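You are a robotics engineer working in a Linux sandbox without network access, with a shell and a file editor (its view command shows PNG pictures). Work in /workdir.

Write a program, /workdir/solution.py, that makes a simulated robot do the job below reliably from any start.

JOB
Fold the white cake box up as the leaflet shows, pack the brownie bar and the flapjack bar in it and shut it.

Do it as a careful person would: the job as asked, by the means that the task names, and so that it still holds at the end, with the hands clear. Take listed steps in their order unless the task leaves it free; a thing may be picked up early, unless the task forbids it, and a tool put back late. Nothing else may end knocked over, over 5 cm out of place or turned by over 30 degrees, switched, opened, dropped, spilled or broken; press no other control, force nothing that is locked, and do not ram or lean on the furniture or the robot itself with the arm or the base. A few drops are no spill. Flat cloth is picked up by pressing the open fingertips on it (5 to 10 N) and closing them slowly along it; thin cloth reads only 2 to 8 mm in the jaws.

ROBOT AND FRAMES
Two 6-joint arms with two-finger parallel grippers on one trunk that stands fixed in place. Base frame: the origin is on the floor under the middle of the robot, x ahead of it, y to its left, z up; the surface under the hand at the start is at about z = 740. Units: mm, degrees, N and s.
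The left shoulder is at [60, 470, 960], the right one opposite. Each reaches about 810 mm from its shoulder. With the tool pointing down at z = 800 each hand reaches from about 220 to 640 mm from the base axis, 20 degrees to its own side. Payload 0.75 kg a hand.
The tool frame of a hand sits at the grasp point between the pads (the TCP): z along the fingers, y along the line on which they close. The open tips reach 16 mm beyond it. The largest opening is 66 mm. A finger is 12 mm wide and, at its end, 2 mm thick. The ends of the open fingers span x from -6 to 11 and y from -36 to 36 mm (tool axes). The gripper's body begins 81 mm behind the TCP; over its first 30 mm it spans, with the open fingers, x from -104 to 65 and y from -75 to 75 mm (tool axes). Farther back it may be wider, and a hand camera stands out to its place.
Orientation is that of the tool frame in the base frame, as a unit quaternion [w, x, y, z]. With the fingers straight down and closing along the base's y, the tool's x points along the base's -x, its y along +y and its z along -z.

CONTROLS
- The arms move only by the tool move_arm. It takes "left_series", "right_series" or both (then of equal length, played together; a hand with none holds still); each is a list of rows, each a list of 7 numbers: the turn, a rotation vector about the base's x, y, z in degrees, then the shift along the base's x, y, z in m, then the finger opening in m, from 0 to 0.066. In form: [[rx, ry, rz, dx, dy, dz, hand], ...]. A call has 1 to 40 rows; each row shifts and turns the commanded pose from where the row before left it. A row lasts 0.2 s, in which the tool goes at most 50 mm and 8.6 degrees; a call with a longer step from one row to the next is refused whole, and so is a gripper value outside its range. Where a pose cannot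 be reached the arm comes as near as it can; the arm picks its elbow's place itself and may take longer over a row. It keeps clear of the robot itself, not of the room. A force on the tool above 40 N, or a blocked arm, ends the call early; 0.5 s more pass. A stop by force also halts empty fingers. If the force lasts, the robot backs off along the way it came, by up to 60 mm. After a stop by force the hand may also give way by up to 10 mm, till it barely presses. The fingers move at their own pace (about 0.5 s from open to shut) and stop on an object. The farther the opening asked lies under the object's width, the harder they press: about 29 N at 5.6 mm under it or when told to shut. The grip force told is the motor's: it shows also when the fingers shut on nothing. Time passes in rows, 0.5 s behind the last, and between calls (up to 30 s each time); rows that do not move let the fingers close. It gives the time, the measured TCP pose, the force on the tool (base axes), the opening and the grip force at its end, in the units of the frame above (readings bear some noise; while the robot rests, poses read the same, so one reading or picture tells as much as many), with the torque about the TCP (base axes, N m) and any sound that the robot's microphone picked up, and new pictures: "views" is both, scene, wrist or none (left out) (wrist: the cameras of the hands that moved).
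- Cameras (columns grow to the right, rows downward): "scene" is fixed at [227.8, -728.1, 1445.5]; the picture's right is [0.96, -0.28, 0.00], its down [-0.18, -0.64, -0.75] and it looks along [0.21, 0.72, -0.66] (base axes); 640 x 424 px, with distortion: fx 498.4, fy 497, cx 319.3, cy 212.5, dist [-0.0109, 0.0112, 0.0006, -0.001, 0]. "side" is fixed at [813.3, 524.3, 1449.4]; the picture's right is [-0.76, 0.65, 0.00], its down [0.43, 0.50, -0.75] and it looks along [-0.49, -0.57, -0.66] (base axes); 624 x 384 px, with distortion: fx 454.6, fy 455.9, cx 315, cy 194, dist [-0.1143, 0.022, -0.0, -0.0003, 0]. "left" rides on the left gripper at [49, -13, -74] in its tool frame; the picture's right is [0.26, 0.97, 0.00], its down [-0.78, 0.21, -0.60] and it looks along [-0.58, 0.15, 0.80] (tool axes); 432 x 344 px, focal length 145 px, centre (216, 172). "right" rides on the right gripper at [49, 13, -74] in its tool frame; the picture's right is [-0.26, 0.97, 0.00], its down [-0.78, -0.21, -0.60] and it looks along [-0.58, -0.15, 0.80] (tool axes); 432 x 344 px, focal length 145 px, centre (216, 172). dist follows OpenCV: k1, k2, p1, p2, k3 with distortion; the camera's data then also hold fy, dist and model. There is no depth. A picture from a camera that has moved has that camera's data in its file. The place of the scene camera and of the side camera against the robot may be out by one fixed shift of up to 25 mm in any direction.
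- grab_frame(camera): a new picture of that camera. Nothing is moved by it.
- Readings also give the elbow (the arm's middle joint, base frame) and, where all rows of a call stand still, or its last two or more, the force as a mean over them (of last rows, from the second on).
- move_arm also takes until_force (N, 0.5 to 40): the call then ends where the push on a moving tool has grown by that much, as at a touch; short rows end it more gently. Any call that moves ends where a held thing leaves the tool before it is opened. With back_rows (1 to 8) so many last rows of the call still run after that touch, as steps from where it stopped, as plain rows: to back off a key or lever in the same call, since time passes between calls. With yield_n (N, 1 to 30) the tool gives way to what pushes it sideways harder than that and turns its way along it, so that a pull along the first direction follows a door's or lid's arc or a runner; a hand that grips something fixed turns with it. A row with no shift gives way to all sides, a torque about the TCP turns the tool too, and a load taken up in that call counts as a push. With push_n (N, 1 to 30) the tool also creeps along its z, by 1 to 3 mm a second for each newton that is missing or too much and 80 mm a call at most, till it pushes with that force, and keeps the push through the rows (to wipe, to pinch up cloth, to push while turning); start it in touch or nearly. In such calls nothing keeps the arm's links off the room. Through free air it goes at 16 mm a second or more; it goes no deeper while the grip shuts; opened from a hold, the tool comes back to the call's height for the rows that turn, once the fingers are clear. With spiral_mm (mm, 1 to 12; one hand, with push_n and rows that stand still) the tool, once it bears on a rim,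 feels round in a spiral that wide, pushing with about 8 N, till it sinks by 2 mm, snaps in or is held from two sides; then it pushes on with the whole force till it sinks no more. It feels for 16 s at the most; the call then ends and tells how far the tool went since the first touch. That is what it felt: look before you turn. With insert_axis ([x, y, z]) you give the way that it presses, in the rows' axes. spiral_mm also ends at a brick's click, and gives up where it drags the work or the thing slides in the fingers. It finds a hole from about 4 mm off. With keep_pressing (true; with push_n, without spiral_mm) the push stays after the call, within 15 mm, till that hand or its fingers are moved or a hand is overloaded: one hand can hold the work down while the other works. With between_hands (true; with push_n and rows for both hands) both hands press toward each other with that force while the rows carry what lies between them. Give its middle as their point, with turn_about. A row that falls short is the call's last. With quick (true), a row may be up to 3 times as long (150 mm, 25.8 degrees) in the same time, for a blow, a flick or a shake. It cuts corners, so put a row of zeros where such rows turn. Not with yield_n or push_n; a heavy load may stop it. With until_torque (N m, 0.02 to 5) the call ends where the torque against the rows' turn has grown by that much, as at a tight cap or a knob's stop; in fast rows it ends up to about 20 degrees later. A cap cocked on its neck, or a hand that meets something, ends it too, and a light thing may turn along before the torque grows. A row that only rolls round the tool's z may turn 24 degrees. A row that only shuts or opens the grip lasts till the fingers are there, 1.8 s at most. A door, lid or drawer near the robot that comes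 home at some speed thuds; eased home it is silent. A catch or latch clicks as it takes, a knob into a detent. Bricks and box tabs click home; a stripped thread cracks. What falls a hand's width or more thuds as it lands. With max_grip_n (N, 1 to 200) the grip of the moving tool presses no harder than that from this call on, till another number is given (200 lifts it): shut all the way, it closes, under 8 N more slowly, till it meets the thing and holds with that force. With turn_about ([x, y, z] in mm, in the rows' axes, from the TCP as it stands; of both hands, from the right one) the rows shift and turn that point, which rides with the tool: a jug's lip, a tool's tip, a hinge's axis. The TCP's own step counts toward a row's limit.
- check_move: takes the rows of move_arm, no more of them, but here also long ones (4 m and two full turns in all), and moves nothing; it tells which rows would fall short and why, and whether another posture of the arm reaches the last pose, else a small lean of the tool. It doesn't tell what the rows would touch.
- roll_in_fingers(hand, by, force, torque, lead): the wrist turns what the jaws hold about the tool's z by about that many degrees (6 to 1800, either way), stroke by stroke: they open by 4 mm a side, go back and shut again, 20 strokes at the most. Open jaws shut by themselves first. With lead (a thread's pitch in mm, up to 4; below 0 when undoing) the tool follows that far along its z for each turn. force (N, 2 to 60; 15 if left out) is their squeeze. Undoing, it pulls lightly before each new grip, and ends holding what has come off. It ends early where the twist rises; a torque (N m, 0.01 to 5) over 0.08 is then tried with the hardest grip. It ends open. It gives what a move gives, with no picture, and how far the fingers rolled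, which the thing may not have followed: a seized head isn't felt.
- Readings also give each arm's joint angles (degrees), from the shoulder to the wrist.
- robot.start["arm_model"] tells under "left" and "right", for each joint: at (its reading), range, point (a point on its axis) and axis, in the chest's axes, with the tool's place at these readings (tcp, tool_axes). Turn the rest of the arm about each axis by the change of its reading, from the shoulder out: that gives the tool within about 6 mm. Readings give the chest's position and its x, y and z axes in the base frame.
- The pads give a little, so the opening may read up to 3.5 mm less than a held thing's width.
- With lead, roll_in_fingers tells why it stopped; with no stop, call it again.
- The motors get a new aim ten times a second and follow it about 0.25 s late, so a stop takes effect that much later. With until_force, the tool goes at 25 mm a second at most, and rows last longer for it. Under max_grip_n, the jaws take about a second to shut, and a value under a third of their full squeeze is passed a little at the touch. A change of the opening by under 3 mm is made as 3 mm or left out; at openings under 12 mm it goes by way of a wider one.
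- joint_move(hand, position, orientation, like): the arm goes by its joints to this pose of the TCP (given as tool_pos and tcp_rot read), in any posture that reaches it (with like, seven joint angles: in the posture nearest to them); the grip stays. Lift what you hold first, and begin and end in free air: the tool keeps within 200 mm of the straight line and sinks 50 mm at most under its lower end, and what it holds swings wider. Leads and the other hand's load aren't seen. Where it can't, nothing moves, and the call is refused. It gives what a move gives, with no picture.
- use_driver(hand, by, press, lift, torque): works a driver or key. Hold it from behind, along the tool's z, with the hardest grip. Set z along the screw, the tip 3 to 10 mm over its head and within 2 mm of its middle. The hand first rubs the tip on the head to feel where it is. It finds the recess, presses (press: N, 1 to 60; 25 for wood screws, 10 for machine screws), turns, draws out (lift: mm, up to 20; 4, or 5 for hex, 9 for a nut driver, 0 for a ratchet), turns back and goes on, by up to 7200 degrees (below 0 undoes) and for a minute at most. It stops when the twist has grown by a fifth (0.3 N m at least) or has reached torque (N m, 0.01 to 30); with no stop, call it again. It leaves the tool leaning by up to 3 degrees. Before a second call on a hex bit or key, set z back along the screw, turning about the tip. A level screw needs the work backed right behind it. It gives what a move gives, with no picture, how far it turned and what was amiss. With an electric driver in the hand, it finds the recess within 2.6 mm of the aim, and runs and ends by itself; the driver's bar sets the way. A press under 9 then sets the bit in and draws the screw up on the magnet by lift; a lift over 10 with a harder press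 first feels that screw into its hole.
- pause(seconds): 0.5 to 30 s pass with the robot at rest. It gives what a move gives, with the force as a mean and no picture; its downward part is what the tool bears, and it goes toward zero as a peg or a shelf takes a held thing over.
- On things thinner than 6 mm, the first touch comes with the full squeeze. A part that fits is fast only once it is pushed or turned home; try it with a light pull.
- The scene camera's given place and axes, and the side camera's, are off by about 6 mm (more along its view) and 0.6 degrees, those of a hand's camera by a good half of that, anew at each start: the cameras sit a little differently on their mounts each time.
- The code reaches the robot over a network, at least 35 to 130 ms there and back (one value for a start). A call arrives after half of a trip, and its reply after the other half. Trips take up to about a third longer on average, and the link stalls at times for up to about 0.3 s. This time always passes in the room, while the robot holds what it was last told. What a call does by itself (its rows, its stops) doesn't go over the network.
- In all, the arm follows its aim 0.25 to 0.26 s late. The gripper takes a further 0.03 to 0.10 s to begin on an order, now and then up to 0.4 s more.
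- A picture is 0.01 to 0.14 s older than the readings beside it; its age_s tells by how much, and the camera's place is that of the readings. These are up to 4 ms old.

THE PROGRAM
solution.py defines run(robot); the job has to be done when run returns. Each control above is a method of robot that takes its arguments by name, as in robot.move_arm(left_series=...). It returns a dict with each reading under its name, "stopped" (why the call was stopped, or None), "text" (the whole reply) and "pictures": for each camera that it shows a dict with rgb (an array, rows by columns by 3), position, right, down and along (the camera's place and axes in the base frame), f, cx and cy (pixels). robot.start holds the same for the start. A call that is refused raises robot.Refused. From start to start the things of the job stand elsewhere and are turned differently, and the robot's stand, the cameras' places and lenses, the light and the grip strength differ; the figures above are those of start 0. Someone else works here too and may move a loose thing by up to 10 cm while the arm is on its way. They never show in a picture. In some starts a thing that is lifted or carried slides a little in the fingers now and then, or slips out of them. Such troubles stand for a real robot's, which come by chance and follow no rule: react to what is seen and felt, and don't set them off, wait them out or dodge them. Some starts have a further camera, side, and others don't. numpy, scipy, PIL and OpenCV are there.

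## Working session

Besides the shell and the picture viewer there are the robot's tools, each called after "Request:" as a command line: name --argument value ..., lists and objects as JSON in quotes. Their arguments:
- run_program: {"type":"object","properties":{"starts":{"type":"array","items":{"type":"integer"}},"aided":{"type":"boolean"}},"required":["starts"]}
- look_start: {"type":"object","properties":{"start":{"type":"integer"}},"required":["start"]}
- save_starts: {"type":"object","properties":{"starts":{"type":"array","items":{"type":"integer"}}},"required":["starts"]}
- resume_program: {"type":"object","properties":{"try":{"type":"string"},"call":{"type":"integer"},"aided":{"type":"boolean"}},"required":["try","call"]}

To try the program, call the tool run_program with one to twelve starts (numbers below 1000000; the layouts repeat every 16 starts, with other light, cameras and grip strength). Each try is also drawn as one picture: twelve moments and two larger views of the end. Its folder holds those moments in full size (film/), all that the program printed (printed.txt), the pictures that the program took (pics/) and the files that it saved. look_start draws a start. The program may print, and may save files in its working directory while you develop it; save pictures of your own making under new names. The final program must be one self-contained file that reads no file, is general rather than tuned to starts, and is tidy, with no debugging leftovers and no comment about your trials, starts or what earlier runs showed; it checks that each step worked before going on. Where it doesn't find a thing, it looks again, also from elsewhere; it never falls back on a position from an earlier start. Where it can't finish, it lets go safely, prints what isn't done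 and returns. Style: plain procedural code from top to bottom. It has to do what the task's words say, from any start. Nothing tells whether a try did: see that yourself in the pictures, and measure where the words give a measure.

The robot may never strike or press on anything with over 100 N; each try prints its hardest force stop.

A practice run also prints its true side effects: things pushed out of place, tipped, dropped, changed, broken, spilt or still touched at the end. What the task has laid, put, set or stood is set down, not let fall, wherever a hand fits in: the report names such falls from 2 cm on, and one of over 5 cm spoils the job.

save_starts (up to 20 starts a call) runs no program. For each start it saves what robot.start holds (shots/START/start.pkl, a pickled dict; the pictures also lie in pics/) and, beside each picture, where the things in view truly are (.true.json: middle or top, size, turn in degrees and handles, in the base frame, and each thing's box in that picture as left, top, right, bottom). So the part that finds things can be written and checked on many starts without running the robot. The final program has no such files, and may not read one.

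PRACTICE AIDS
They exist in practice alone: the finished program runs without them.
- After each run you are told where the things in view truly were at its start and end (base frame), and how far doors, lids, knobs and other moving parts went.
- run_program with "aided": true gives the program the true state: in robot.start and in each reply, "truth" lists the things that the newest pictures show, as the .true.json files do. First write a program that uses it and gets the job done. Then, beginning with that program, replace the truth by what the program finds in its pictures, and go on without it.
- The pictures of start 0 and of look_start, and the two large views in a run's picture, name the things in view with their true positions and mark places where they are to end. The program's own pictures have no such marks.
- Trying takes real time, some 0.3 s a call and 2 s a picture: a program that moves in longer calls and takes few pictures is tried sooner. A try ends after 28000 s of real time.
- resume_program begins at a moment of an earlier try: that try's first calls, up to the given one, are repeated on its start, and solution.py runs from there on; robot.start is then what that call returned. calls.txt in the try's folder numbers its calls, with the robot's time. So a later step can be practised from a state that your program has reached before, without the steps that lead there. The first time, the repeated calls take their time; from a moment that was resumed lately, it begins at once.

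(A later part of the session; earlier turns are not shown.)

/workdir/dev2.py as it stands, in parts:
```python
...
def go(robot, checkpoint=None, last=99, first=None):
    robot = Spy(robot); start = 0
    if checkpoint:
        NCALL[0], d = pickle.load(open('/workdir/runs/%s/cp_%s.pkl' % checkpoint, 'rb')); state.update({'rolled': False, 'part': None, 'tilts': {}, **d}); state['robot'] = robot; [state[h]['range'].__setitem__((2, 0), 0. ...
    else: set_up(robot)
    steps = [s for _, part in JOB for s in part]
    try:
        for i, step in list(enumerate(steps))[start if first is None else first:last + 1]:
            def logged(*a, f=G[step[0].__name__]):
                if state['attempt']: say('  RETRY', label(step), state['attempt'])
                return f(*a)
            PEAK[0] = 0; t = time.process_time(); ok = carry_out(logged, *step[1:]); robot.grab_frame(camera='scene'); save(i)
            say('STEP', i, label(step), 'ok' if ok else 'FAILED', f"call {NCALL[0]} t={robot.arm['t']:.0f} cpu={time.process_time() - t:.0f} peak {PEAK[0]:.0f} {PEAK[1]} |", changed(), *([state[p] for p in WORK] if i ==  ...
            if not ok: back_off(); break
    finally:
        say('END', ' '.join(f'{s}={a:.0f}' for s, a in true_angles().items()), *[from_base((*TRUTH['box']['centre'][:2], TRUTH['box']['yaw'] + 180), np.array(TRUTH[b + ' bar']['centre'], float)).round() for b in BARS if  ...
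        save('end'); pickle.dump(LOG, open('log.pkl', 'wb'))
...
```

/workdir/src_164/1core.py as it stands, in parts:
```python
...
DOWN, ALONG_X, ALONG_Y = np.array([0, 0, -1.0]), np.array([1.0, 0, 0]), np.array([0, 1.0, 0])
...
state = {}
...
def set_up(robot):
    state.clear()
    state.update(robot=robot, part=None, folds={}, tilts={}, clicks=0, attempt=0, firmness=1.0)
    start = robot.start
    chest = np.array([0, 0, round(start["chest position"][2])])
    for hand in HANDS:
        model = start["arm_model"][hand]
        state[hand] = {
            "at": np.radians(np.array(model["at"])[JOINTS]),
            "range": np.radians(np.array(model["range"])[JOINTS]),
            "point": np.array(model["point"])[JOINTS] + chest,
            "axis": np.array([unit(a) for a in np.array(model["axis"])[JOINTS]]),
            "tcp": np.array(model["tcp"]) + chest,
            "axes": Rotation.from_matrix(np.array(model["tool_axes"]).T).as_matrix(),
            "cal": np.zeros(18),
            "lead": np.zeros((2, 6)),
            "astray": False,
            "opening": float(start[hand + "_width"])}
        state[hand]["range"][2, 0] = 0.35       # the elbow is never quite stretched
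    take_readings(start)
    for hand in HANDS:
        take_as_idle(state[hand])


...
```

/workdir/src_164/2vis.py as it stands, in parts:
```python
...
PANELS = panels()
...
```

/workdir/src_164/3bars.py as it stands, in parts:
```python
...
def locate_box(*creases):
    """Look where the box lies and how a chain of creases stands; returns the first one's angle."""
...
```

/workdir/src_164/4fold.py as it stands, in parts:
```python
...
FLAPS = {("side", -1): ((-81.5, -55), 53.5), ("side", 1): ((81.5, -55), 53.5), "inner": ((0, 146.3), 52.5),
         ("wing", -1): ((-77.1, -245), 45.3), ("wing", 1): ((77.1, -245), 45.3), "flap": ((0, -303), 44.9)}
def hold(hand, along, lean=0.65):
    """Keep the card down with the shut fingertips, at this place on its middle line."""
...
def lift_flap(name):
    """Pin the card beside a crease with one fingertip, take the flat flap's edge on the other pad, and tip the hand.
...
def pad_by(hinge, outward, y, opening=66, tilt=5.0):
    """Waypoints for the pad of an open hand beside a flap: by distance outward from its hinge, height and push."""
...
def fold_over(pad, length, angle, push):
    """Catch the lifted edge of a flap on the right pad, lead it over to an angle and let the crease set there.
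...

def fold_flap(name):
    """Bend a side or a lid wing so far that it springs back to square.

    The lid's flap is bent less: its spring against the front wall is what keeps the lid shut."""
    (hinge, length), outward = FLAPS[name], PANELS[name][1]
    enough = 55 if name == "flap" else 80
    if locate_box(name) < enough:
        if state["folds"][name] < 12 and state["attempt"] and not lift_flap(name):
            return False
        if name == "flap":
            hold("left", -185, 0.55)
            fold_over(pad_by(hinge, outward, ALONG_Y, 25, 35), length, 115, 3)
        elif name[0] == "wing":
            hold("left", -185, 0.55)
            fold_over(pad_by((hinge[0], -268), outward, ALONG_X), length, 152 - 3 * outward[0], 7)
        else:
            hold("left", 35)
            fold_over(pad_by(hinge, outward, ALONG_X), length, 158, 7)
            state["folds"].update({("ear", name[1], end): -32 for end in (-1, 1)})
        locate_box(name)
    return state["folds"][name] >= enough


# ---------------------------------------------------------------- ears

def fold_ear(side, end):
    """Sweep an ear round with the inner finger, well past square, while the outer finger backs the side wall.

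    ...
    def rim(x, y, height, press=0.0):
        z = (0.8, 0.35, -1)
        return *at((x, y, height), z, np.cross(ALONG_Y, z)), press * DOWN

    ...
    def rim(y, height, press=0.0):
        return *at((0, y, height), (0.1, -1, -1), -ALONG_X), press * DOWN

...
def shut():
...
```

```bash
cd /workdir; grep -h -E "located.* (RW|LW) " runs/159_*/out.txt runs/163_*/out.txt | sed -E 's/.*bare [0-9.]+ (RW|LW) ([-0-9]+)\/([-0-9]+).*/\1 \2 \3/' | awk '$3>60' | sort | awk '{printf "%s %s/%s (%+d); ", $1,$2,$3,$2-$3}'; echo; cat src/2vis.py
```

```text
LW 100/98 (+2); LW 100/99 (+1); LW 101/96 (+5); LW 102/97 (+5); LW 91/90 (+1); LW 92/92 (+0); LW 93/91 (+2); LW 93/91 (+2); LW 93/92 (+1); LW 94/92 (+2); LW 94/92 (+2); LW 96/95 (+1); LW 96/95 (+1); LW 96/95 (+1); LW 96/95 (+1); LW 96/96 (+0); LW 96/96 (+0); LW 97/96 (+1); LW 98/96 (+2); LW 98/97 (+1); LW 98/97 (+1); LW 99/96 (+3); LW 99/97 (+2); LW 99/97 (+2); RW 100/95 (+5); RW 102/96 (+6); RW 104/94 (+10); RW 92/93 (-1); RW 93/94 (-1); RW 93/94 (-1); RW 93/95 (-2); RW 93/95 (-2); RW 94/92 (+2); RW 94/94 (+0); RW 94/94 (+0); RW 95/92 (+3); RW 95/92 (+3); RW 95/95 (+0); RW 96/93 (+3); RW 96/94 (+2); RW 96/94 (+2); RW 96/94 (+2); RW 96/94 (+2); RW 97/94 (+3); RW 97/94 (+3); RW 97/94 (+3); RW 98/93 (+5); RW 98/95 (+3); 

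# ---------------------------------------------------------------- the blank

# Box frame: origin under the middle of the floor, Y toward the front wall, X across, Z up.
CARD = 3.0
BASE = (0.0, 0.0, 0.0)                      # the pose (x, y, yaw) whose frame is the base's, lifted to the table
BAR = np.array([46.0, 100.0, 18.0])
BAR_OUTLINE = np.array([(-23, -50, 0), (23, -50, 0), (23, 50, 0), (-23, 50, 0)], float)
BAR_END = np.array([(-23, 19), (23, 19), (23, 50), (-23, 50)], float)


def panels():
    """Each panel of the flat blank: its parent, the direction away from its hinge, and its corners from the hinge round."""
    def whole(*half):
        return list(half) + [(-x, y) for x, y in half[::-1]]

    table = {"floor": (None, (0, 0), whole((81.5, -86.7), (81.5, 86.7))),
             "front": ("floor", (0, 1), whole((83.3, 86.7), (83.3, 139.7))),
             "top": ("front", (0, 1), whole((83.3, 139.7), (83.3, 146.3))),
             "inner": ("top", (0, 1), whole((79.2, 146.3), (76.1, 198.8), (62, 198.8), (62, 201.7),
                                            (28, 201.7), (28, 198.8))),
             "back": ("floor", (0, -1), whole((81.8, -86.7), (81.8, -139.7))),
             "lid": ("back", (0, -1), whole((77.1, -139.7), (77.1, -303))),
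             "flap": ("lid", (0, -1), whole((72.7, -303), (60.7, -347.9)))}
    ear = np.array([(83, 83.2), (83, 143.6), (123, 143.6), (133.1, 123.5), (133.1, 83.2)])
    wing = np.array([(77.1, -145.5), (91.7, -150.7), (106.6, -166.6), (122.4, -195.2), (122.4, -278.9), (77.1, -296.6)])
    for side in (-1, 1):
        table["side", side] = "floor", (side, 0), np.array([(81.5, -84), (135, -84), (135, 84), (81.5, 84)]) * [side, 1]
        table["wing", side] = "lid", (side, 0), wing * [side, 1]
        for end in (-1, 1):
            table["ear", side, end] = ("side", side), (0, end), ear * [side, end]
    return {name: (parent, np.array([*outward, 0.0]), np.c_[corners, np.full(len(corners), CARD / 2)])
            for name, (parent, outward, corners) in table.items()}


def border(corners, spacing=6.0):
    """Points round a panel, with the border's direction at each."""
    points, along = [], []
    for a, b in zip(corners, np.roll(corners, -1, 0)):
        length = np.linalg.norm(b - a)
        if length > 10:
            for t in np.linspace(2.5 / length, 1 - 2.5 / length, max(2, int(length / spacing))):
                points.append(a + t * (b - a))
                along.append((b - a) / length)
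    return np.array(points), np.array(along)


PANELS = panels()
BORDERS = {name: border(corners) for name, (_, _, corners) in PANELS.items()}


def place_of(pose):
    """Origin and axes of something that lies on the table at (x, y, yaw in degrees)."""
    return np.array([pose[0], pose[1], TABLE]), turn([0, 0, np.radians(pose[2])])


def to_base(pose, points):
    origin, axes = place_of(pose)
    return origin + np.asarray(points, float) @ axes.T


def from_base(pose, points):
    origin, axes = place_of(pose)
    return (points - origin) @ axes


def folded(pose, folds):
    """Origin and axes that take each panel from the flat blank to its place, with the creases at these angles."""
    places = {"floor": place_of(pose)}
    for name, (parent, outward, corners) in PANELS.items():
        if parent:
            origin, axes = places[parent]
            bent = axes @ turn(np.array([outward[1], -outward[0], 0]) * np.radians(folds.get(name, 0)))
            places[name] = origin + (axes - bent) @ corners[0], bent
    return places


# ---------------------------------------------------------------- cameras

def sort_pixels(camera, rgb):
    """Masks of table, card and bars.  White is what the camera's pictures have mostly shown as their brightest part."""
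    soft = cv2.GaussianBlur(rgb, (0, 0), 1.2)
    light, tint, blue = soft.mean(2), *np.moveaxis(np.diff(np.log(soft + 4)), 2, 0)
    bright = light > np.percentile(light, 92)
    white = np.percentile(tint[bright], 30)
    whites = state[camera].setdefault("whites", [])
    whites.append((white, np.median(blue[bright & (np.abs(tint - white) < 0.05)])))
    tint, blue = (values - cast for values, cast in zip((tint, blue), np.median(whites, 0)))
    return {"table": (tint > 0.14) & (light > 25),
            "card": (np.abs(tint) < 0.08) & (light > 0.55 * np.percentile(light, 95)),
            "pale": (np.abs(tint) < 0.08) & (light > 0.36 * np.percentile(light, 95)),
            "brownie": (tint < -0.15) & (blue > -0.3) & (light > 20),
            "flapjack": (tint < -0.06) & (blue < -0.4)}


def views_in(reply):
    """The pictures of a reply, each with its camera's data and its pixels sorted by colour."""
    views = []
    for name, picture in (reply.get("pictures") or {}).items():
        view = {key: picture[key] for key in ("f", "fy", "cx", "cy", "dist") if key in picture}
        place = np.array(picture["position"], float)
        axes = Rotation.from_matrix(np.column_stack([picture["right"], picture["down"], picture["along"]])).as_matrix()
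        if name in HANDS:
            arm = state[name]
            p, R = forward(arm, arm["q"])[:2]
            place, axes = arm.setdefault("mount", (R.T @ (place - p), R.T @ axes))
            view["q"] = arm["q"].copy()
        else:
            state.setdefault(name, {"cal": np.zeros(6)})
        rgb = np.asarray(picture["rgb"], np.float32)
        view.update(name=name, place=place, axes=axes, rgb=rgb, red=cv2.GaussianBlur(rgb[..., 0], (0, 0), 0.6))
        view.update(sort_pixels(name, rgb))
        views.append(view)
    return views


def camera_pose(view, cal=None):
    cal = state[view["name"]]["cal"] if cal is None else cal
    p, R = true_pose(state[view["name"]], view["q"], cal) if "q" in view else (np.zeros(3), np.eye(3))
    return p + R @ (view["place"] + cal[-6:-3]), R @ turn(np.radians(cal[-3:])) @ view["axes"]


def project(view, points, pose=None):
    """Pixel (column, row) of each point; far outside the picture for points behind the camera."""
    place, axes = pose or camera_pose(view)
    local = (points - place) @ axes
    x, y = (local[..., :2] / np.maximum(local[..., 2:], 1e-3)).T
    if "dist" in view:
        k1, k2, p1, p2, k3 = view["dist"]
        r = np.minimum(x * x + y * y, 1.5)
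        gain = 1 + k1 * r + k2 * r ** 2 + k3 * r ** 3
        x, y = x * gain + 2 * p1 * x * y + p2 * (r + 2 * x * x), y * gain + p1 * (r + 2 * y * y) + 2 * p2 * x * y
    return np.array([view["f"] * x + view["cx"], view.get("fy", view["f"]) * y + view["cy"]]).T - 0.5


def sample(image, pixels, order=1):
    pixels = pixels.clip(-9, 3000)
    return map_coordinates(image, [pixels[..., 1], pixels[..., 0]], output=np.float32, order=order, cval=0)


def table_grid(middle, reach, cell):
    """Points on the table round (x, y), rows along x and columns along y."""
    x, y = np.meshgrid(*(np.arange(m - r, m + r, cell) for m, r in zip(middle, reach)), indexing="ij")
    return np.dstack([x, y, np.full(x.shape, TABLE)])


def best_match(seen, grid, shapes, margin, yaws, handicap=0.0):
    """Score and pose (x, y, yaw) at which `seen` is highest inside the shapes and lowest round them."""
    cell = grid[1, 0, 0] - grid[0, 0, 0]
    reach = int((np.linalg.norm(np.vstack(shapes), axis=1).max() + margin) / cell) + 1
    seen = np.pad(seen.astype(np.float32), reach)
    disc = cv2.getStructuringElement(cv2.MORPH_ELLIPSE, (2 * int(margin / cell) + 1,) * 2)
    best = (-np.inf, None)
    for yaw in yaws:
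        inside = np.zeros((2 * reach + 1, 2 * reach + 1), np.uint8)
        for shape in shapes:
            corners = shape @ place_of((0, 0, yaw))[1][:2, :2].T / cell + reach
            cv2.fillPoly(inside, [np.round(corners[:, ::-1] * 16).astype(np.int32)], 1, shift=4)
        around = cv2.dilate(inside, disc) - inside
        pattern = (inside / inside.sum() - around / around.sum()).astype(np.float32)
        score = cv2.matchTemplate(seen, pattern, cv2.TM_CCORR) - handicap
        spot = np.unravel_index(score.argmax(), score.shape)
        if score[spot] > best[0]:
            best = (score[spot], np.array([*grid[spot][:2], yaw]))
    return best


def search_bar(views, name, near=None, floor=0.0):
    """Score (1 at best) and pose of a bar's two coloured ends; its length lies along the pose's Y.

    Where only one end shows, two poses fit alike, and the one near the expected place is taken."""
    def match(grid, yaws):
        seen, count = 0.0, 0.0
        for view in views:
            low, high = (project(view, grid + [0, 0, floor + height]) for height in (1, BAR[2] - 1))
            colour = np.minimum(sample(view[name], low), sample(view[name], high))
            other = np.maximum(*(sample(view["table"] | view["card"], pixels) for pixels in (low, high)))
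            weight = view["f"] / np.linalg.norm(grid - camera_pose(view)[0], axis=2)
            seen, count = seen + colour * weight, count + np.maximum(colour, other) * weight
        handicap = 0.0 if near is None else 0.05 * (np.linalg.norm(grid[..., :2] - near[:2], axis=2) > 50)
        return best_match(seen / (count + 0.05), grid, [BAR_END, -BAR_END], 10, yaws, handicap)

    middle, reach = ((450, 0), (330, 560)) if near is None else (near[:2], (150, 150))
    rough = match(table_grid(middle, reach, 4.0), range(0, 180, 10))[1]
    return match(table_grid(rough[:2], (75, 75), 1.0), rough[2] + np.arange(-10, 10.1, 1.0))


# ---------------------------------------------------------------- finding and measuring the box

def search_blank(views):
    """Score and rough pose of the flat blank: where its outline has card inside and table outside."""
    grid = table_grid((450, -100), (410, 700), 5.0)
    seen = sum(sample(view["card"] * 1.0 - view["table"], project(view, grid), 0) for view in views)
    shapes = [corners[:, :2] for _, _, corners in PANELS.values()]
    return best_match(np.clip(seen, -1.5, 1.5), grid, shapes, 25, range(-80, 81, 4))


def silhouette(view, places, camera):
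    """The pixels that the box covers."""
    mask = np.zeros(view["red"].shape, np.uint8)
    for name, (origin, axes) in places.items():
        corners = PANELS[name][2]
        ring = np.linspace(corners, np.roll(corners, -1, 0), 8, axis=1).reshape(-1, 3) @ axes.T + origin
        pixels = project(view, ring, camera).clip(-4000, 4000)
        cv2.fillPoly(mask, [np.round(pixels * 16).astype(np.int32)], 1, shift=4)
    return cv2.morphologyEx(mask, cv2.MORPH_CLOSE, np.ones((3, 3), np.uint8))


def find_edges(view, places, reach):
    """The points of the panels' outline that show as card against table within `reach` pixels, and where they show."""
    camera, edges = camera_pose(view), []
    covered = silhouette(view, places, camera)
    steps = np.arange(-reach - 4, reach + 4.01, 0.5)
    for name in PANELS:
        (origin, axes), (flat, along) = places[name], BORDERS[name]
        flat = flat + [0, 0, np.sign((camera[0] - origin) @ axes[:, 2] - CARD / 2)]
        pixels = project(view, origin + flat @ axes.T, camera)
        normal = (project(view, origin + (flat + along) @ axes.T, camera) - pixels)[:, ::-1] * [-1, 1]
        normal /= np.linalg.norm(normal, axis=1)[:, None] + 1e-9
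        normal *= (sample(covered, pixels - 3.5 * normal, 0) - sample(covered, pixels + 3.5 * normal, 0))[:, None]
        line = pixels[:, None] + steps[None, :, None] * normal[:, None]
        red = sample(view["red"], line)
        fitting = sample(view["table"], line[:, 16:], 0) * sample(view["card"], line[:, :-16], 0)
        drop = (red[:, 7:-9] - red[:, 9:-7]) * fitting
        k = drop.argmax(1).clip(1, drop.shape[1] - 2)
        a, b, c = (drop[np.arange(len(k)), k + i] for i in (-1, 0, 1))
        found = (b > 8) & (a > 0) & (c > 0) & (b >= a) & (b >= c)
        offset = steps[k + 8] + 0.5 * np.clip(0.5 * (a - c) / np.minimum(a - 2 * b + c, -1e-6), -1, 1)
        edges.append((name, flat[found], (pixels + offset[:, None] * normal)[found], normal[found]))
    return edges


def edge_errors(view, edges, places, cal):
    points = np.vstack([places[name][0] + flat @ places[name][1].T for name, flat, _, _ in edges])
    seen, normal = (np.vstack([edge[i] for edge in edges]) for i in (2, 3))
    return ((project(view, points, camera_pose(view, cal)) - seen) * normal).sum(1)


ARM_DOUBT = np.array([0.5, 0.5, 0.5, 2.5, 2.5, 2.5, 0.4, 0.4, 0.4, 5, 5, 3, 4, 4, 4, 0.7, 0.7, 0.7])
CAMERA_DOUBT = np.array([15, 15, 15, 0.7, 0.7, 0.7])


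def fit_box(views, reaches, creases=(), calibrate=False):
    """Fit the box's pose and the angles of some creases, and if asked the errors of arms and cameras, to the pictures.

    Returns how many edge points of each picture agree with the fit."""
    def places_at(x):
        return folded(x[:3], {**state["folds"], **dict(zip(creases, x[3:]))})

    cameras = sorted({view["name"] for view in views}) if calibrate else []
    shape = 3 + len(creases)
    sizes = np.cumsum([shape] + [len(state[camera]["cal"]) for camera in cameras])
    slots = {camera: np.arange(sizes[i], sizes[i + 1]) for i, camera in enumerate(cameras)}
    x = np.concatenate([state["box"], [state["folds"].get(name, 0) for name in creases]]
                       + [state[camera]["cal"] for camera in cameras])
    prior = np.concatenate([x[:shape], np.zeros(len(x) - shape)])
    doubt = np.concatenate([[30, 30, 10], [3] * len(creases)]
                           + [ARM_DOUBT if camera in HANDS else CAMERA_DOUBT for camera in cameras])
    for reach in reaches:
        scale = max(0.5, reach / 6)
        found = [find_edges(view, places_at(x), reach) for view in views]
        for _ in range(3):
            H, g, agreeing = np.diag(1.0 / doubt ** 2), (x - prior) / doubt ** 2, []
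            trials = [places_at(y) for y in x[:shape] + 0.01 * np.eye(shape + 1, shape, -1)]
            for view, edges in zip(views, found):
                cal, slot = (x[slots[view["name"]]], slots[view["name"]]) if calibrate else (None, np.arange(0))
                errors = np.array([edge_errors(view, edges, places, cal) for places in trials]
                                  + [edge_errors(view, edges, trials[0], cal + step) for step in 0.01 * np.eye(len(slot))])
                e, J, slot = errors[0], (errors[1:] - errors[0]).T / 0.01, np.r_[0:shape, slot]
                weight = 1 / (1 + (e / scale) ** 2) / max(1.0, scale) ** 2
                H[np.ix_(slot, slot)] += J.T @ (J * weight[:, None])
                g[slot] += J.T @ (e * weight)
                agreeing.append(int((np.abs(e) < 1.5).sum()))
            x = x - np.linalg.solve(H, g)
        state["box"] = x[:3]
        state["folds"].update(zip(creases, x[3:shape]))
        for camera in cameras:
            state[camera]["cal"] = x[slots[camera]]
    return np.array(agreeing)


def cover_of(views, poses):
    """For each pose of the box, as it is folded now, the shares of it that fall on card and on bare table."""
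    points = []
    for name, (origin, axes) in folded(BASE, state["folds"]).items():
        rim = BORDERS[name][0][::3]
        inward = PANELS[name][2].mean(0) - rim
        points.append(origin + (rim + 6 * inward / np.linalg.norm(inward, axis=1)[:, None]) @ axes.T)
    points = np.vstack(points)
    placed = np.array([points @ place_of(pose)[1].T + [*pose[:2], 0] for pose in poses])
    pixels = [project(view, placed) for view in views]
    return [np.mean([sample(view[kind], spots, 0).mean(1) for view, spots in zip(views, pixels)], 0)
            for kind in ("pale", "table")]


def search_box(views):
    """The pose, within a good hand's width of the last, at which the box covers the most card and the least table."""
    pose = state["box"]
    for steps in ((20, 20, 6), (4, 4, 1.2)):
        poses = pose + np.array(list(itertools.product(range(-7, 8), repeat=3))) * steps
        card, table = cover_of(views, poses)
        pose = poses[np.argmax(card - 5 * table)]
    return pose


def read_creases(views, creases):
    """Set a chain of creases to the angles at which their panels cover the most card and the least bare table."""
    moving = {creases[0]}
    for panel, (parent, _, _) in PANELS.items():
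        if parent in moving:
            moving.add(panel)
    options = list(itertools.product(*(range(0, 121, 30 if name in ("top", "inner") else 6) for name in creases)))
    trials = [folded(state["box"], {**state["folds"], **dict(zip(creases, angles))}) for angles in options]
    scores = -3.0 * np.abs(np.array(options) - [state["folds"].get(name, 0) for name in creases]).sum(1)
    for view in views:
        camera = camera_pose(view)
        still = silhouette(view, {panel: trials[0][panel] for panel in PANELS if panel not in moving}, camera)
        evidence = (view["pale"] * over_table(view, camera) - view["table"] * 1.0) * (1 - cv2.dilate(still, np.ones((5, 5))))
        origin, axes = trials[0][creases[0]]
        pixel = np.linalg.norm(origin + axes @ PANELS[creases[0]][2].mean(0) - camera[0]) / view["f"]
        scores += [pixel ** 2 * (evidence * silhouette(view, {panel: places[panel] for panel in moving}, camera)).sum()
                   for places in trials]
    state["folds"].update(zip(creases, options[scores.argmax()]))


def read_ear(view, name):
    """The angle at which an ear's top edge lies along a thin brown line, as the card's cut edges show; 0 if none does."""
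    rgb = cv2.GaussianBlur(view["rgb"], (0, 0), 0.7)
    rgb /= np.median(rgb[view["card"]], 0) if view["card"].any() else 255
    brown = cv2.morphologyEx(np.maximum(rgb[..., 0] - rgb[..., 2], 0), cv2.MORPH_TOPHAT, np.ones((9, 9)))
    near = np.exp(-(cv2.distanceTransform((brown < 0.06).astype(np.uint8), cv2.DIST_L2, 3) / 3) ** 2)
    corners = PANELS[name][2]
    edge = np.vstack([np.linspace(corners[4], corners[3], 9)[2:], np.linspace(corners[3], corners[2], 5)[1:]])
    best = (0.45, 0)
    for angle in range(-45, 121, 5):
        origin, axes = folded(state["box"], {**state["folds"], name: angle})[name]
        for shift in itertools.product(range(-6, 7, 2), range(-6, 7, 2), [0]):
            best = max(best, (sample(near, project(view, origin + shift + edge @ axes.T)).mean(), angle))
    return best[1]


# ---------------------------------------------------------------- the table

TABLE_GRID = table_grid((450, -50), (400, 750), 5.0)


def map_table(views, covered):
    """Keep how far each point is from the nearest one that isn't bare table; the covered outlines count as bare."""
    votes = sum(sample(view["table"] * 1.0 - view["pale"], project(view, TABLE_GRID), 0) for view in views)
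    bare = (votes > 0).astype(np.uint8)
    for outline in covered:
        corners = np.round((outline[:, :2] - TABLE_GRID[0, 0, :2])[:, ::-1] / 5).astype(np.int32)
        cv2.polylines(cv2.fillPoly(bare, [corners], 1), [corners], True, 1, 5)
    bare = cv2.morphologyEx(cv2.morphologyEx(bare, cv2.MORPH_CLOSE, np.ones((5, 5))), cv2.MORPH_OPEN, np.ones((5, 5)))
    state["room"] = 5 * (cv2.distanceTransform(bare, cv2.DIST_L2, 5) - cv2.distanceTransform(1 - bare, cv2.DIST_L2, 5))


def room_at(points):
    """Distance from these points to the end of the bare table, below zero beyond it."""
    return sample(state["room"], (points[..., :2] - TABLE_GRID[0, 0, :2])[..., ::-1] / 5)


def over_table(view, camera):
    """The pixels that would show bare table if the box were gone."""
    rows, columns = np.indices(view["red"].shape)
    rays = np.dstack([columns - view["cx"], rows - view["cy"], np.full(rows.shape, view["f"])]) @ camera[1].T
    return 1.0 * (room_at(camera[0] + rays * (TABLE - camera[0][2]) / np.minimum(rays[..., 2:], -1e-3)) > 15)
```

```bash
cd /workdir && sed -n 395,520p runs/164_start1035/calls.txt | awk '{printf "%s:%s%s ", $1,$2,substr($4,1,1)}'; echo; grep -h "FOLD [RL]W" runs/163_*/out.txt | head -30; cat src/3bars.py | head -120
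```

```text
395:800.4m 396:801.7m 397:803.5m 398:805.1m 399:806.2m 400:809.0m 401:809.0g 402:809.1g 403:809.2g 404:810.3m 405:811.2m 406:812.2m 407:813.2m 408:814.1m 409:816.3m 410:820.3m 411:824.6m 412:825.9m 413:827.5m 414:829.1m 415:830.2m 416:834.2m 417:834.3g 418:834.3g 419:834.4g 420:835.5m 421:836.4m 422:838.6m 423:840.6m 424:842.7m 425:844.7m 426:845.7m 427:846.6m 428:847.6m 429:848.6m 430:850.7m 431:854.7m 432:858.8m 433:860.2m 434:861.7m 435:863.3m 436:869.3m 437:869.3g 438:869.4g 439:869.5g 440:870.5m 441:872.1m 442:873.5m 443:875.1m 444:876.5m 445:880.9m 446:887.9m 447:891.0m 448:893.0m 449:894.4m 450:896.0m 451:897.9m 452:899.9m 453:901.5m 454:903.0m 455:904.6m 456:906.2m 457:907.7m 458:909.3m 459:909.4g 460:909.4g 461:909.5g 462:915.0m 463:917.0m 464:924.5p 465:925.9m 466:928.3m 467:931.9m 468:931.9g 469:932.0g 470:932.0g 471:933.1m 472:934.1m 473:935.8m 474:937.2m 475:938.6m 476:939.9m 477:942.5m 478:942.5g 479:942.6g 480:942.7g 481:951.3m 482:952.8m 483:957.8m 484:960.4p 485:961.7m 486:969.3p 487:972.1m 488:972.1g 489:972.2g 490:972.3g 491:972.5g 492:972.6g 493:972.6g 494:976.0m 495:977.6m 496:982.6m 497:985.1p 498:986.5m 499:994.0p 500:996.8m 501:996.9g 502:996.9g 503:997.0g 504:997.3g 505:997.3g 506:997.4g 507:1004.2m 508:1005.8m 509:1009.7m 510:1012.3p 511:1013.6m 512:1021.2p 513:1023.8m 514:1023.8g 515:1023.9g 516:1024.0g 517:1025.5m 518:1027.9m 519:1034.9m 520:1034.9g 
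  FOLD RW 29/13 41/12 63/14 147/6
  FOLD LW 42/22 56/22 74/22 151/4
  FOLD RW 33/16 46/16 64/16 146/6
  FOLD LW 34/13 48/13 70/13 151/3
  FOLD RW 33/15 48/15 71/15 146/5
  FOLD LW 33/12 47/12 67/12 148/4
  FOLD RW 29/13 40/13 60/15 146/7
  FOLD LW 36/15 50/15 70/15 151/4
  FOLD RW 35/16 48/16 70/16 147/6
  FOLD LW 38/15 51/14 72/14 154/2
  FOLD RW 28/12 40/12 65/14 142/8
  FOLD LW 36/14 50/14 71/14 152/4
  FOLD RW 31/14 43/13 67/14 148/6
  FOLD LW 40/16 53/16 71/15 151/3
  FOLD RW 33/15 46/15 69/16 148/6
  FOLD LW 34/14 49/14 68/13 147/5
  FOLD RW 30/13 44/13 68/15 148/6
  FOLD LW 37/14 52/14 71/14 151/3
  FOLD RW 28/13 42/13 64/15 145/7
  FOLD LW 32/9 44/9 64/8 150/4
  FOLD RW 27/14 39/14 58/15 143/7
  FOLD LW 34/14 48/14 67/14 146/5
  FOLD RW 30/15 44/15 65/16 148/6
  FOLD LW 34/12 49/12 68/13 153/3


# ---------------------------------------------------------------- poses and looks

BARS = ("brownie", "flapjack")
# Fingertips, finger direction and closing direction of the right hand's calibration poses.
SURVEY = [((330, -180, 90), (0.2, 0.8, -1), (0, 1, 0)), ((420, -220, 130), (-0.5, 0.7, -1), (1, 0, 0)),
          ((400, -80, 100), (0, 0, -1), (1, 0, 0)), ((330, 20, 90), (0.4, -0.2, -1), (1, 1, 0)),
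          ((370, -160, 100), (-0.5, -0.5, -1), (-1, 0, 0)), ((420, -80, 160), (-0.5, 0.7, -1), (-1, -1, 0)),
          ((380, 20, 160), (0.6, 0.4, -1), (-1, -1, 0)), ((350, -190, 160), (0.6, -0.6, -1), (-1, -1, 0)),
          ((330, -280, 230), (0, 0.15, -1), (0, 1, 0))]
# For each part of the work: the place of the box at which the arms reach best, the span of y in which they still
# reach, and the points of the box frame that need bare table under them (the card's corners, the hands' low parts).
FRONT_END = [(135, 144), (79, 202), (0, 215)]
LID_END = [(-135, -144), (-122, -279), (122, -279), (-61, -348), (61, -348)]
WORK = {"sides": ((390, -100), (-140, -70), FRONT_END + LID_END + [(170, -55), (175, -222), (165, -305)]),
        "front": ((390, -10), (-30, 20), FRONT_END + LID_END + [(175, 222)]),
        "lid": ((390, 100), (75, 120), LID_END + [(-55, 70), (55, 70), (160, -268), (0, -480)])}


def at(tip, z, y, opening=0.0, finger=0, on=None):
    """A waypoint with the fingertips (or the one on this side of the jaws) at a point of the box frame."""
    origin, axes = place_of(state["box"] if on is None else on)
    R = axes @ frame(z, np.asarray(y, float))
    return origin + axes @ tip - R @ (TIP + [0, finger * opening / 2, 0]), R, opening


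def mirrored(hand, tip, z, y):
    """A pose given for the right hand, as it is for this hand."""
    flip = np.array([1, 1 if hand == "right" else -1, 1])
    return flip * tip, flip * z, flip * y * flip[1]


def drawn_back(hand):
    """Waypoints that draw the fingers back the way they point."""
    p, R = state[hand]["goal"]
    return [(p + [0, 0, 8], R, None), (p + [0, 0, 30] - 60 * R[:, 2], R, None)]


def let_go(hand):
    """If the fingertips press on something, take the push off them and draw them back."""
    if state[hand]["push"].any():
        bear(hand, 0)
        move(**{hand: drawn_back(hand)}, step=12)


def rest(*hands, **options):
    """Take hands up and aside, where their cameras overlook the table."""
    ways = {}
    for hand in hands:
        let_go(hand)
        up = raised(state[hand]["goal"], 130)
        ways[hand] = [up] + swing(hand, at(*mirrored(hand, (340, -340, 175), (0, 0.85, -1), ALONG_Y), 66, on=BASE), up)
    return move(**ways, step=35, degrees=8, **options)


def look():
    return [view for camera in ("scene", *HANDS)
            for view in views_in(take_readings(state["robot"].grab_frame(camera=camera)))]


def calibrate(poses):
    """Find the flat blank, the errors of the arms and cameras from pictures of it, and the bare table round it."""
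    overview, views = views_in(rest(*HANDS, views="both")), []
    for hand in HANDS:
        for pose in poses:
            way = swing(hand, at(*mirrored(hand, *pose), 66, on=(0, -30, 0)))
            views += views_in(move(**{hand: way}, step=35, degrees=8, views="wrist"))
        overview += views_in(rest(hand, views="wrist"))
    state["box"] = search_blank(overview + views)[1]
    fit_box(overview, (20, 14, 9, 5), calibrate=True)
    agreeing = fit_box(overview + views, (20, 14, 9, 5, 3, 3), calibrate=True)
    for hand in HANDS:
        state[hand]["goal"] = true_pose(state[hand], state[hand]["q"])
    bars = [search_bar(overview, name) for name in BARS]
    map_table(overview + views, [to_base(state["box"], corners) for _, _, corners in PANELS.values()]
              + [to_base(pose, BAR_OUTLINE) for score, pose in bars if score > 0.3])
    return np.sum(agreeing < 25) <= len(agreeing) // 5


def choose_places():
    """Settle where the box is to lie for each part of the work."""
    for part, (best, (low, high), points) in WORK.items():
        places = np.array(list(itertools.product(range(best[0], best[0] + 16, 5), range(low, high + 1, 5))))
        lacking = np.maximum(10 - room_at(places[:, None] + np.array(points)), 0)
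        state[part] = np.array([*places[np.argmin((lacking ** 2).sum(1) + 0.1 * ((places - best) ** 2).sum(1))], 0.0])
    return True


def locate_box(*creases):
    """Look where the box lies and how a chain of creases stands; returns the first one's angle."""
    views = look()
    if creases:
        read_creases(views, creases)
    fit_box(views, (14, 8, 4, 3), creases)
    # The right camera sees a raised lid from below, where it takes on the table's colour.
    card, table = cover_of(views[:2] if "back" in state["folds"] else views, [state["box"]])
    if table / (card + table + 0.02) > 0.11 + 0.02 * state["attempt"]:
        raise Failed("the box isn't where it was")
    return state["folds"][creases[0]] if creases else None


def find_box_again():
    """Search for the box round its last place, and keep the pose that more of its edges agree with."""
    views, fits = look(), []
    for state["box"] in (state["box"], search_box(views)):
        fits.append((fit_box(views, (14, 8, 4, 3)).sum(), *state["box"]))
    state["box"] = np.array(max(fits)[1:])


def lies_at(pose, within, degrees):
    return np.all(np.abs(state["box"] - pose) < [within, within, degrees])


# ---------------------------------------------------------------- the bars

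BAR_GRIP = 3.5      # N, well under what dents cake


def overlook(point):
```

Request:
resume_program --try "164_start1035" --call 499 --aided true

```text
start 1035: the program ran to its end; ended at 995 s after 4 calls; force stops 1, the hardest at 40 N; side effects: cake box lid is still touched; cake box left dust is still touched; picture: runs/169_start1035/film.png
truly, at the start (base frame, mm): white cake box middle [358.0, -59.0, 741.0], turned 158.0 degrees; brownie bar middle [312.0, 265.0, 749.0], turned 131.0 degrees; white cake box inside top [358.0, -61.0, 743.0], turned 158.0 degrees; flapjack bar middle [596.0, 224.0, 749.0], turned 161.0 degrees; white cake box right side middle [258.0, -18.0, 741.0], turned to -0.0 degrees (shut 90.0, open 0.0); white cake box back wall middle [315.0, -164.0, 741.0], turned to -0.0 degrees (shut 90.0, open 0.0); white cake box left side middle [459.0, -101.0, 741.0], turned to -0.0 degrees (shut 90.0, open 0.0); white cake box front wall middle [402.0, 45.0, 741.0], turned to -0.0 degrees (shut 90.0, open 0.0); white cake box wall top middle [413.0, 73.0, 741.0], turned to -0.0 degrees (shut 90.0, open 0.0); white cake box right back ear middle [216.0, -122.0, 741.0], turned to 0.0 degrees (shut 90.0, open 0.0); white cake box right front ear middle [301.0, 86.0, 741.0], turned to -0.0 degrees (shut 90.0, open 0.0); white cake box left back ear middle [416.0, -205.0, 741.0], turned to 0.0 degrees (shut 90.0, open 0.0); white cake box left front ear middle [501.0, 3.0, 741.0], turned to -0.0 degrees (shut 90.0, open 0.0); white cake box inner wall middle [424.0, 100.0, 741.0], turned to -0.0 degrees (shut 90.0, open 0.0); white cake box lid middle [274.0, -264.0, 741.0], turned to -0.0 degrees (shut 90.0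, open 0.0); white cake box right lid wing middle [183.0, -230.0, 741.0], turned to 0.0 degrees (shut 90.0, open 0.0)
truly, at the end (base frame, mm): white cake box middle [397.0, 107.0, 742.0], turned -179.0 degrees; brownie bar middle [442.0, 318.0, 749.0], turned 90.0 degrees; white cake box inside top [397.0, 105.0, 743.0], turned -179.0 degrees; flapjack bar middle [551.0, 361.0, 749.0], turned 90.0 degrees; white cake box lid middle [401.0, -114.0, 741.0], turned to 0.0 degrees (shut 90.0, open 0.0); white cake box back wall middle [399.0, -6.0, 741.0], turned to 0.0 degrees (shut 90.0, open 0.0); white cake box lid flap middle [403.0, -216.0, 749.0], turned to 19.3 degrees (shut 90.0, open 0.0); white cake box left lid wing middle [460.0, -117.0, 752.0], turned to 149.1 degrees (shut 90.0, open 0.0); white cake box right lid wing middle [326.0, -119.0, 762.0], turned to 95.7 degrees (shut 90.0, open 0.0); white cake box right back ear middle [347.0, 24.0, 767.0], turned to 93.2 degrees (shut 90.0, open 0.0); white cake box left back ear middle [450.0, 27.0, 767.0], turned to 94.7 degrees (shut 90.0, open 0.0); white cake box right side middle [316.0, 105.0, 768.0], turned to 91.2 degrees (shut 90.0, open 0.0); white cake box left side middle [478.0, 108.0, 768.0], turned to 91.4 degrees (shut 90.0, open 0.0); white cake box inner wall middle [395.0, 187.0, 768.0], turned to 88.4 degrees (shut 90.0, open 0.0); white cake box wall top middle [395.0, 190.0, 795.0], turned to 90.8 degrees (shut 90.0, open 0.0); white cake box front wall middle [395.0, 194.0, 768.0], turned to 89.5 degrees (shut 90.0, open 0.0)
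truly, parts that move: white cake box right side turns from 90 (shut) to 0 (open) degrees: -0 at the start, -0 to 158 on the way, 91.2 at the end; white cake box back wall turns from 90 (shut) to 0 (open) degrees: -0 at the start, -1.6 to 90.6 on the way, 0 at the end; white cake box left side turns from 90 (shut) to 0 (open) degrees: -0 at the start, -0 to 159 on the way, 91.4 at the end; white cake box front wall turns from 90 (shut) to 0 (open) degrees: -0 at the start, -0.1 to 90.6 on the way, 89.5 at the end; white cake box wall top turns from 90 (shut) to 0 (open) degrees: -0 at the start, -0.1 to 94 on the way, 90.8 at the end; white cake box right back ear turns from 90 (shut) to 0 (open) degrees: 0 at the start, -69 to 157.5 on the way, 93.2 at the end; white cake box right front ear turns from 90 (shut) to 0 (open) degrees: -0 at the start, -69 to 147 on the way, 89.6 at the end; white cake box left back ear turns from 90 (shut) to 0 (open) degrees: 0 at the start, -72.1 to 160.2 on the way, 94.7 at the end
```

```bash
cd /workdir && python3 - <<'E'
import re
p='src/4fold.py'; s=open(p).read()
old=s[s.index('def fold_flap(name):'):s.index('# ---------------------------------------------------------------- ears')]
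new='''def fold_flap(name):
    """Bend a side or a lid wing so far that it springs back to square; a wing must not lean out, or it meets the rim.

    The lid's flap is bent less: its spring against the front wall is what keeps the lid shut."""
    (hinge, length), outward = FLAPS[name], PANELS[name][1]
    enough = 55 if name == "flap" else 92 - state["attempt"] / 2 if name[0] == "wing" else 80
    angle = locate_box(name)
    if angle < enough:
        if angle < 12 and state["attempt"] and not lift_flap(name):
            return False
        if name == "flap":
            hold("left", -185, 0.55)
            fold_over(pad_by(hinge, outward, ALONG_Y, 25, 35), length, 115, 3)
        elif name[0] == "wing":
            bend = state["bends"].get(name, 152 - 3 * outward[0])
            state["bends"][name] = min(bend + (angle > 65) * min(96 - angle, 10), 168)
            hold("left", -185, 0.55)
            fold_over(pad_by((hinge[0], -268), outward, ALONG_X), length, state["bends"][name], 7)
        else:
            hold("left", 35)
            fold_over(pad_by(hinge, outward, ALONG_X), length, 158, 7)
            state["folds"].update({("ear", name[1], end): -32 for end in (-1, 1)})
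        angle = locate_box(name)
    return angle >= enough


'''
s=s.replace(old,new); open(p,'w').write(s)
p='src/1core.py'; s=open(p).read()
s=s.replace('folds={}, tilts={},','folds={}, tilts={}, bends={},'); open(p,'w').write(s)
p='dev2.py'; s=open(p).read()
s=s.replace("'tilts': {}, **d","'tilts': {}, 'bends': {}, **d"); open(p,'w').write(s)
E
./b2.sh 'def run(robot): go(robot)'; cat s2.sh
```

```text
#!/bin/bash
# compact summary of a run call: s2.sh [NNN]
n=${1:-$(ls -d /workdir/runs/* | tail -1 | xargs basename | cut -c1-3)}
for d in /workdir/runs/${n}_*; do echo "== $(basename $d) $(grep STEP $d/out.txt | tail -1 | cut -d' ' -f2-8)"
grep -E 'STOP|RETRY|FAILED|PRINT|SEARCH|TEXT|END|HEARD' $d/out.txt | grep -v 'HEARD.*click' | grep -v 'PRINT.*stopped in' | sed -E 's/stopped in //; s/the force on the tool passed its limit//; s/\(the read[^[]*//; s/^ +//' | cut -c1-150; grep -A8 Traceback $d/printed.txt | tail -4; done
```

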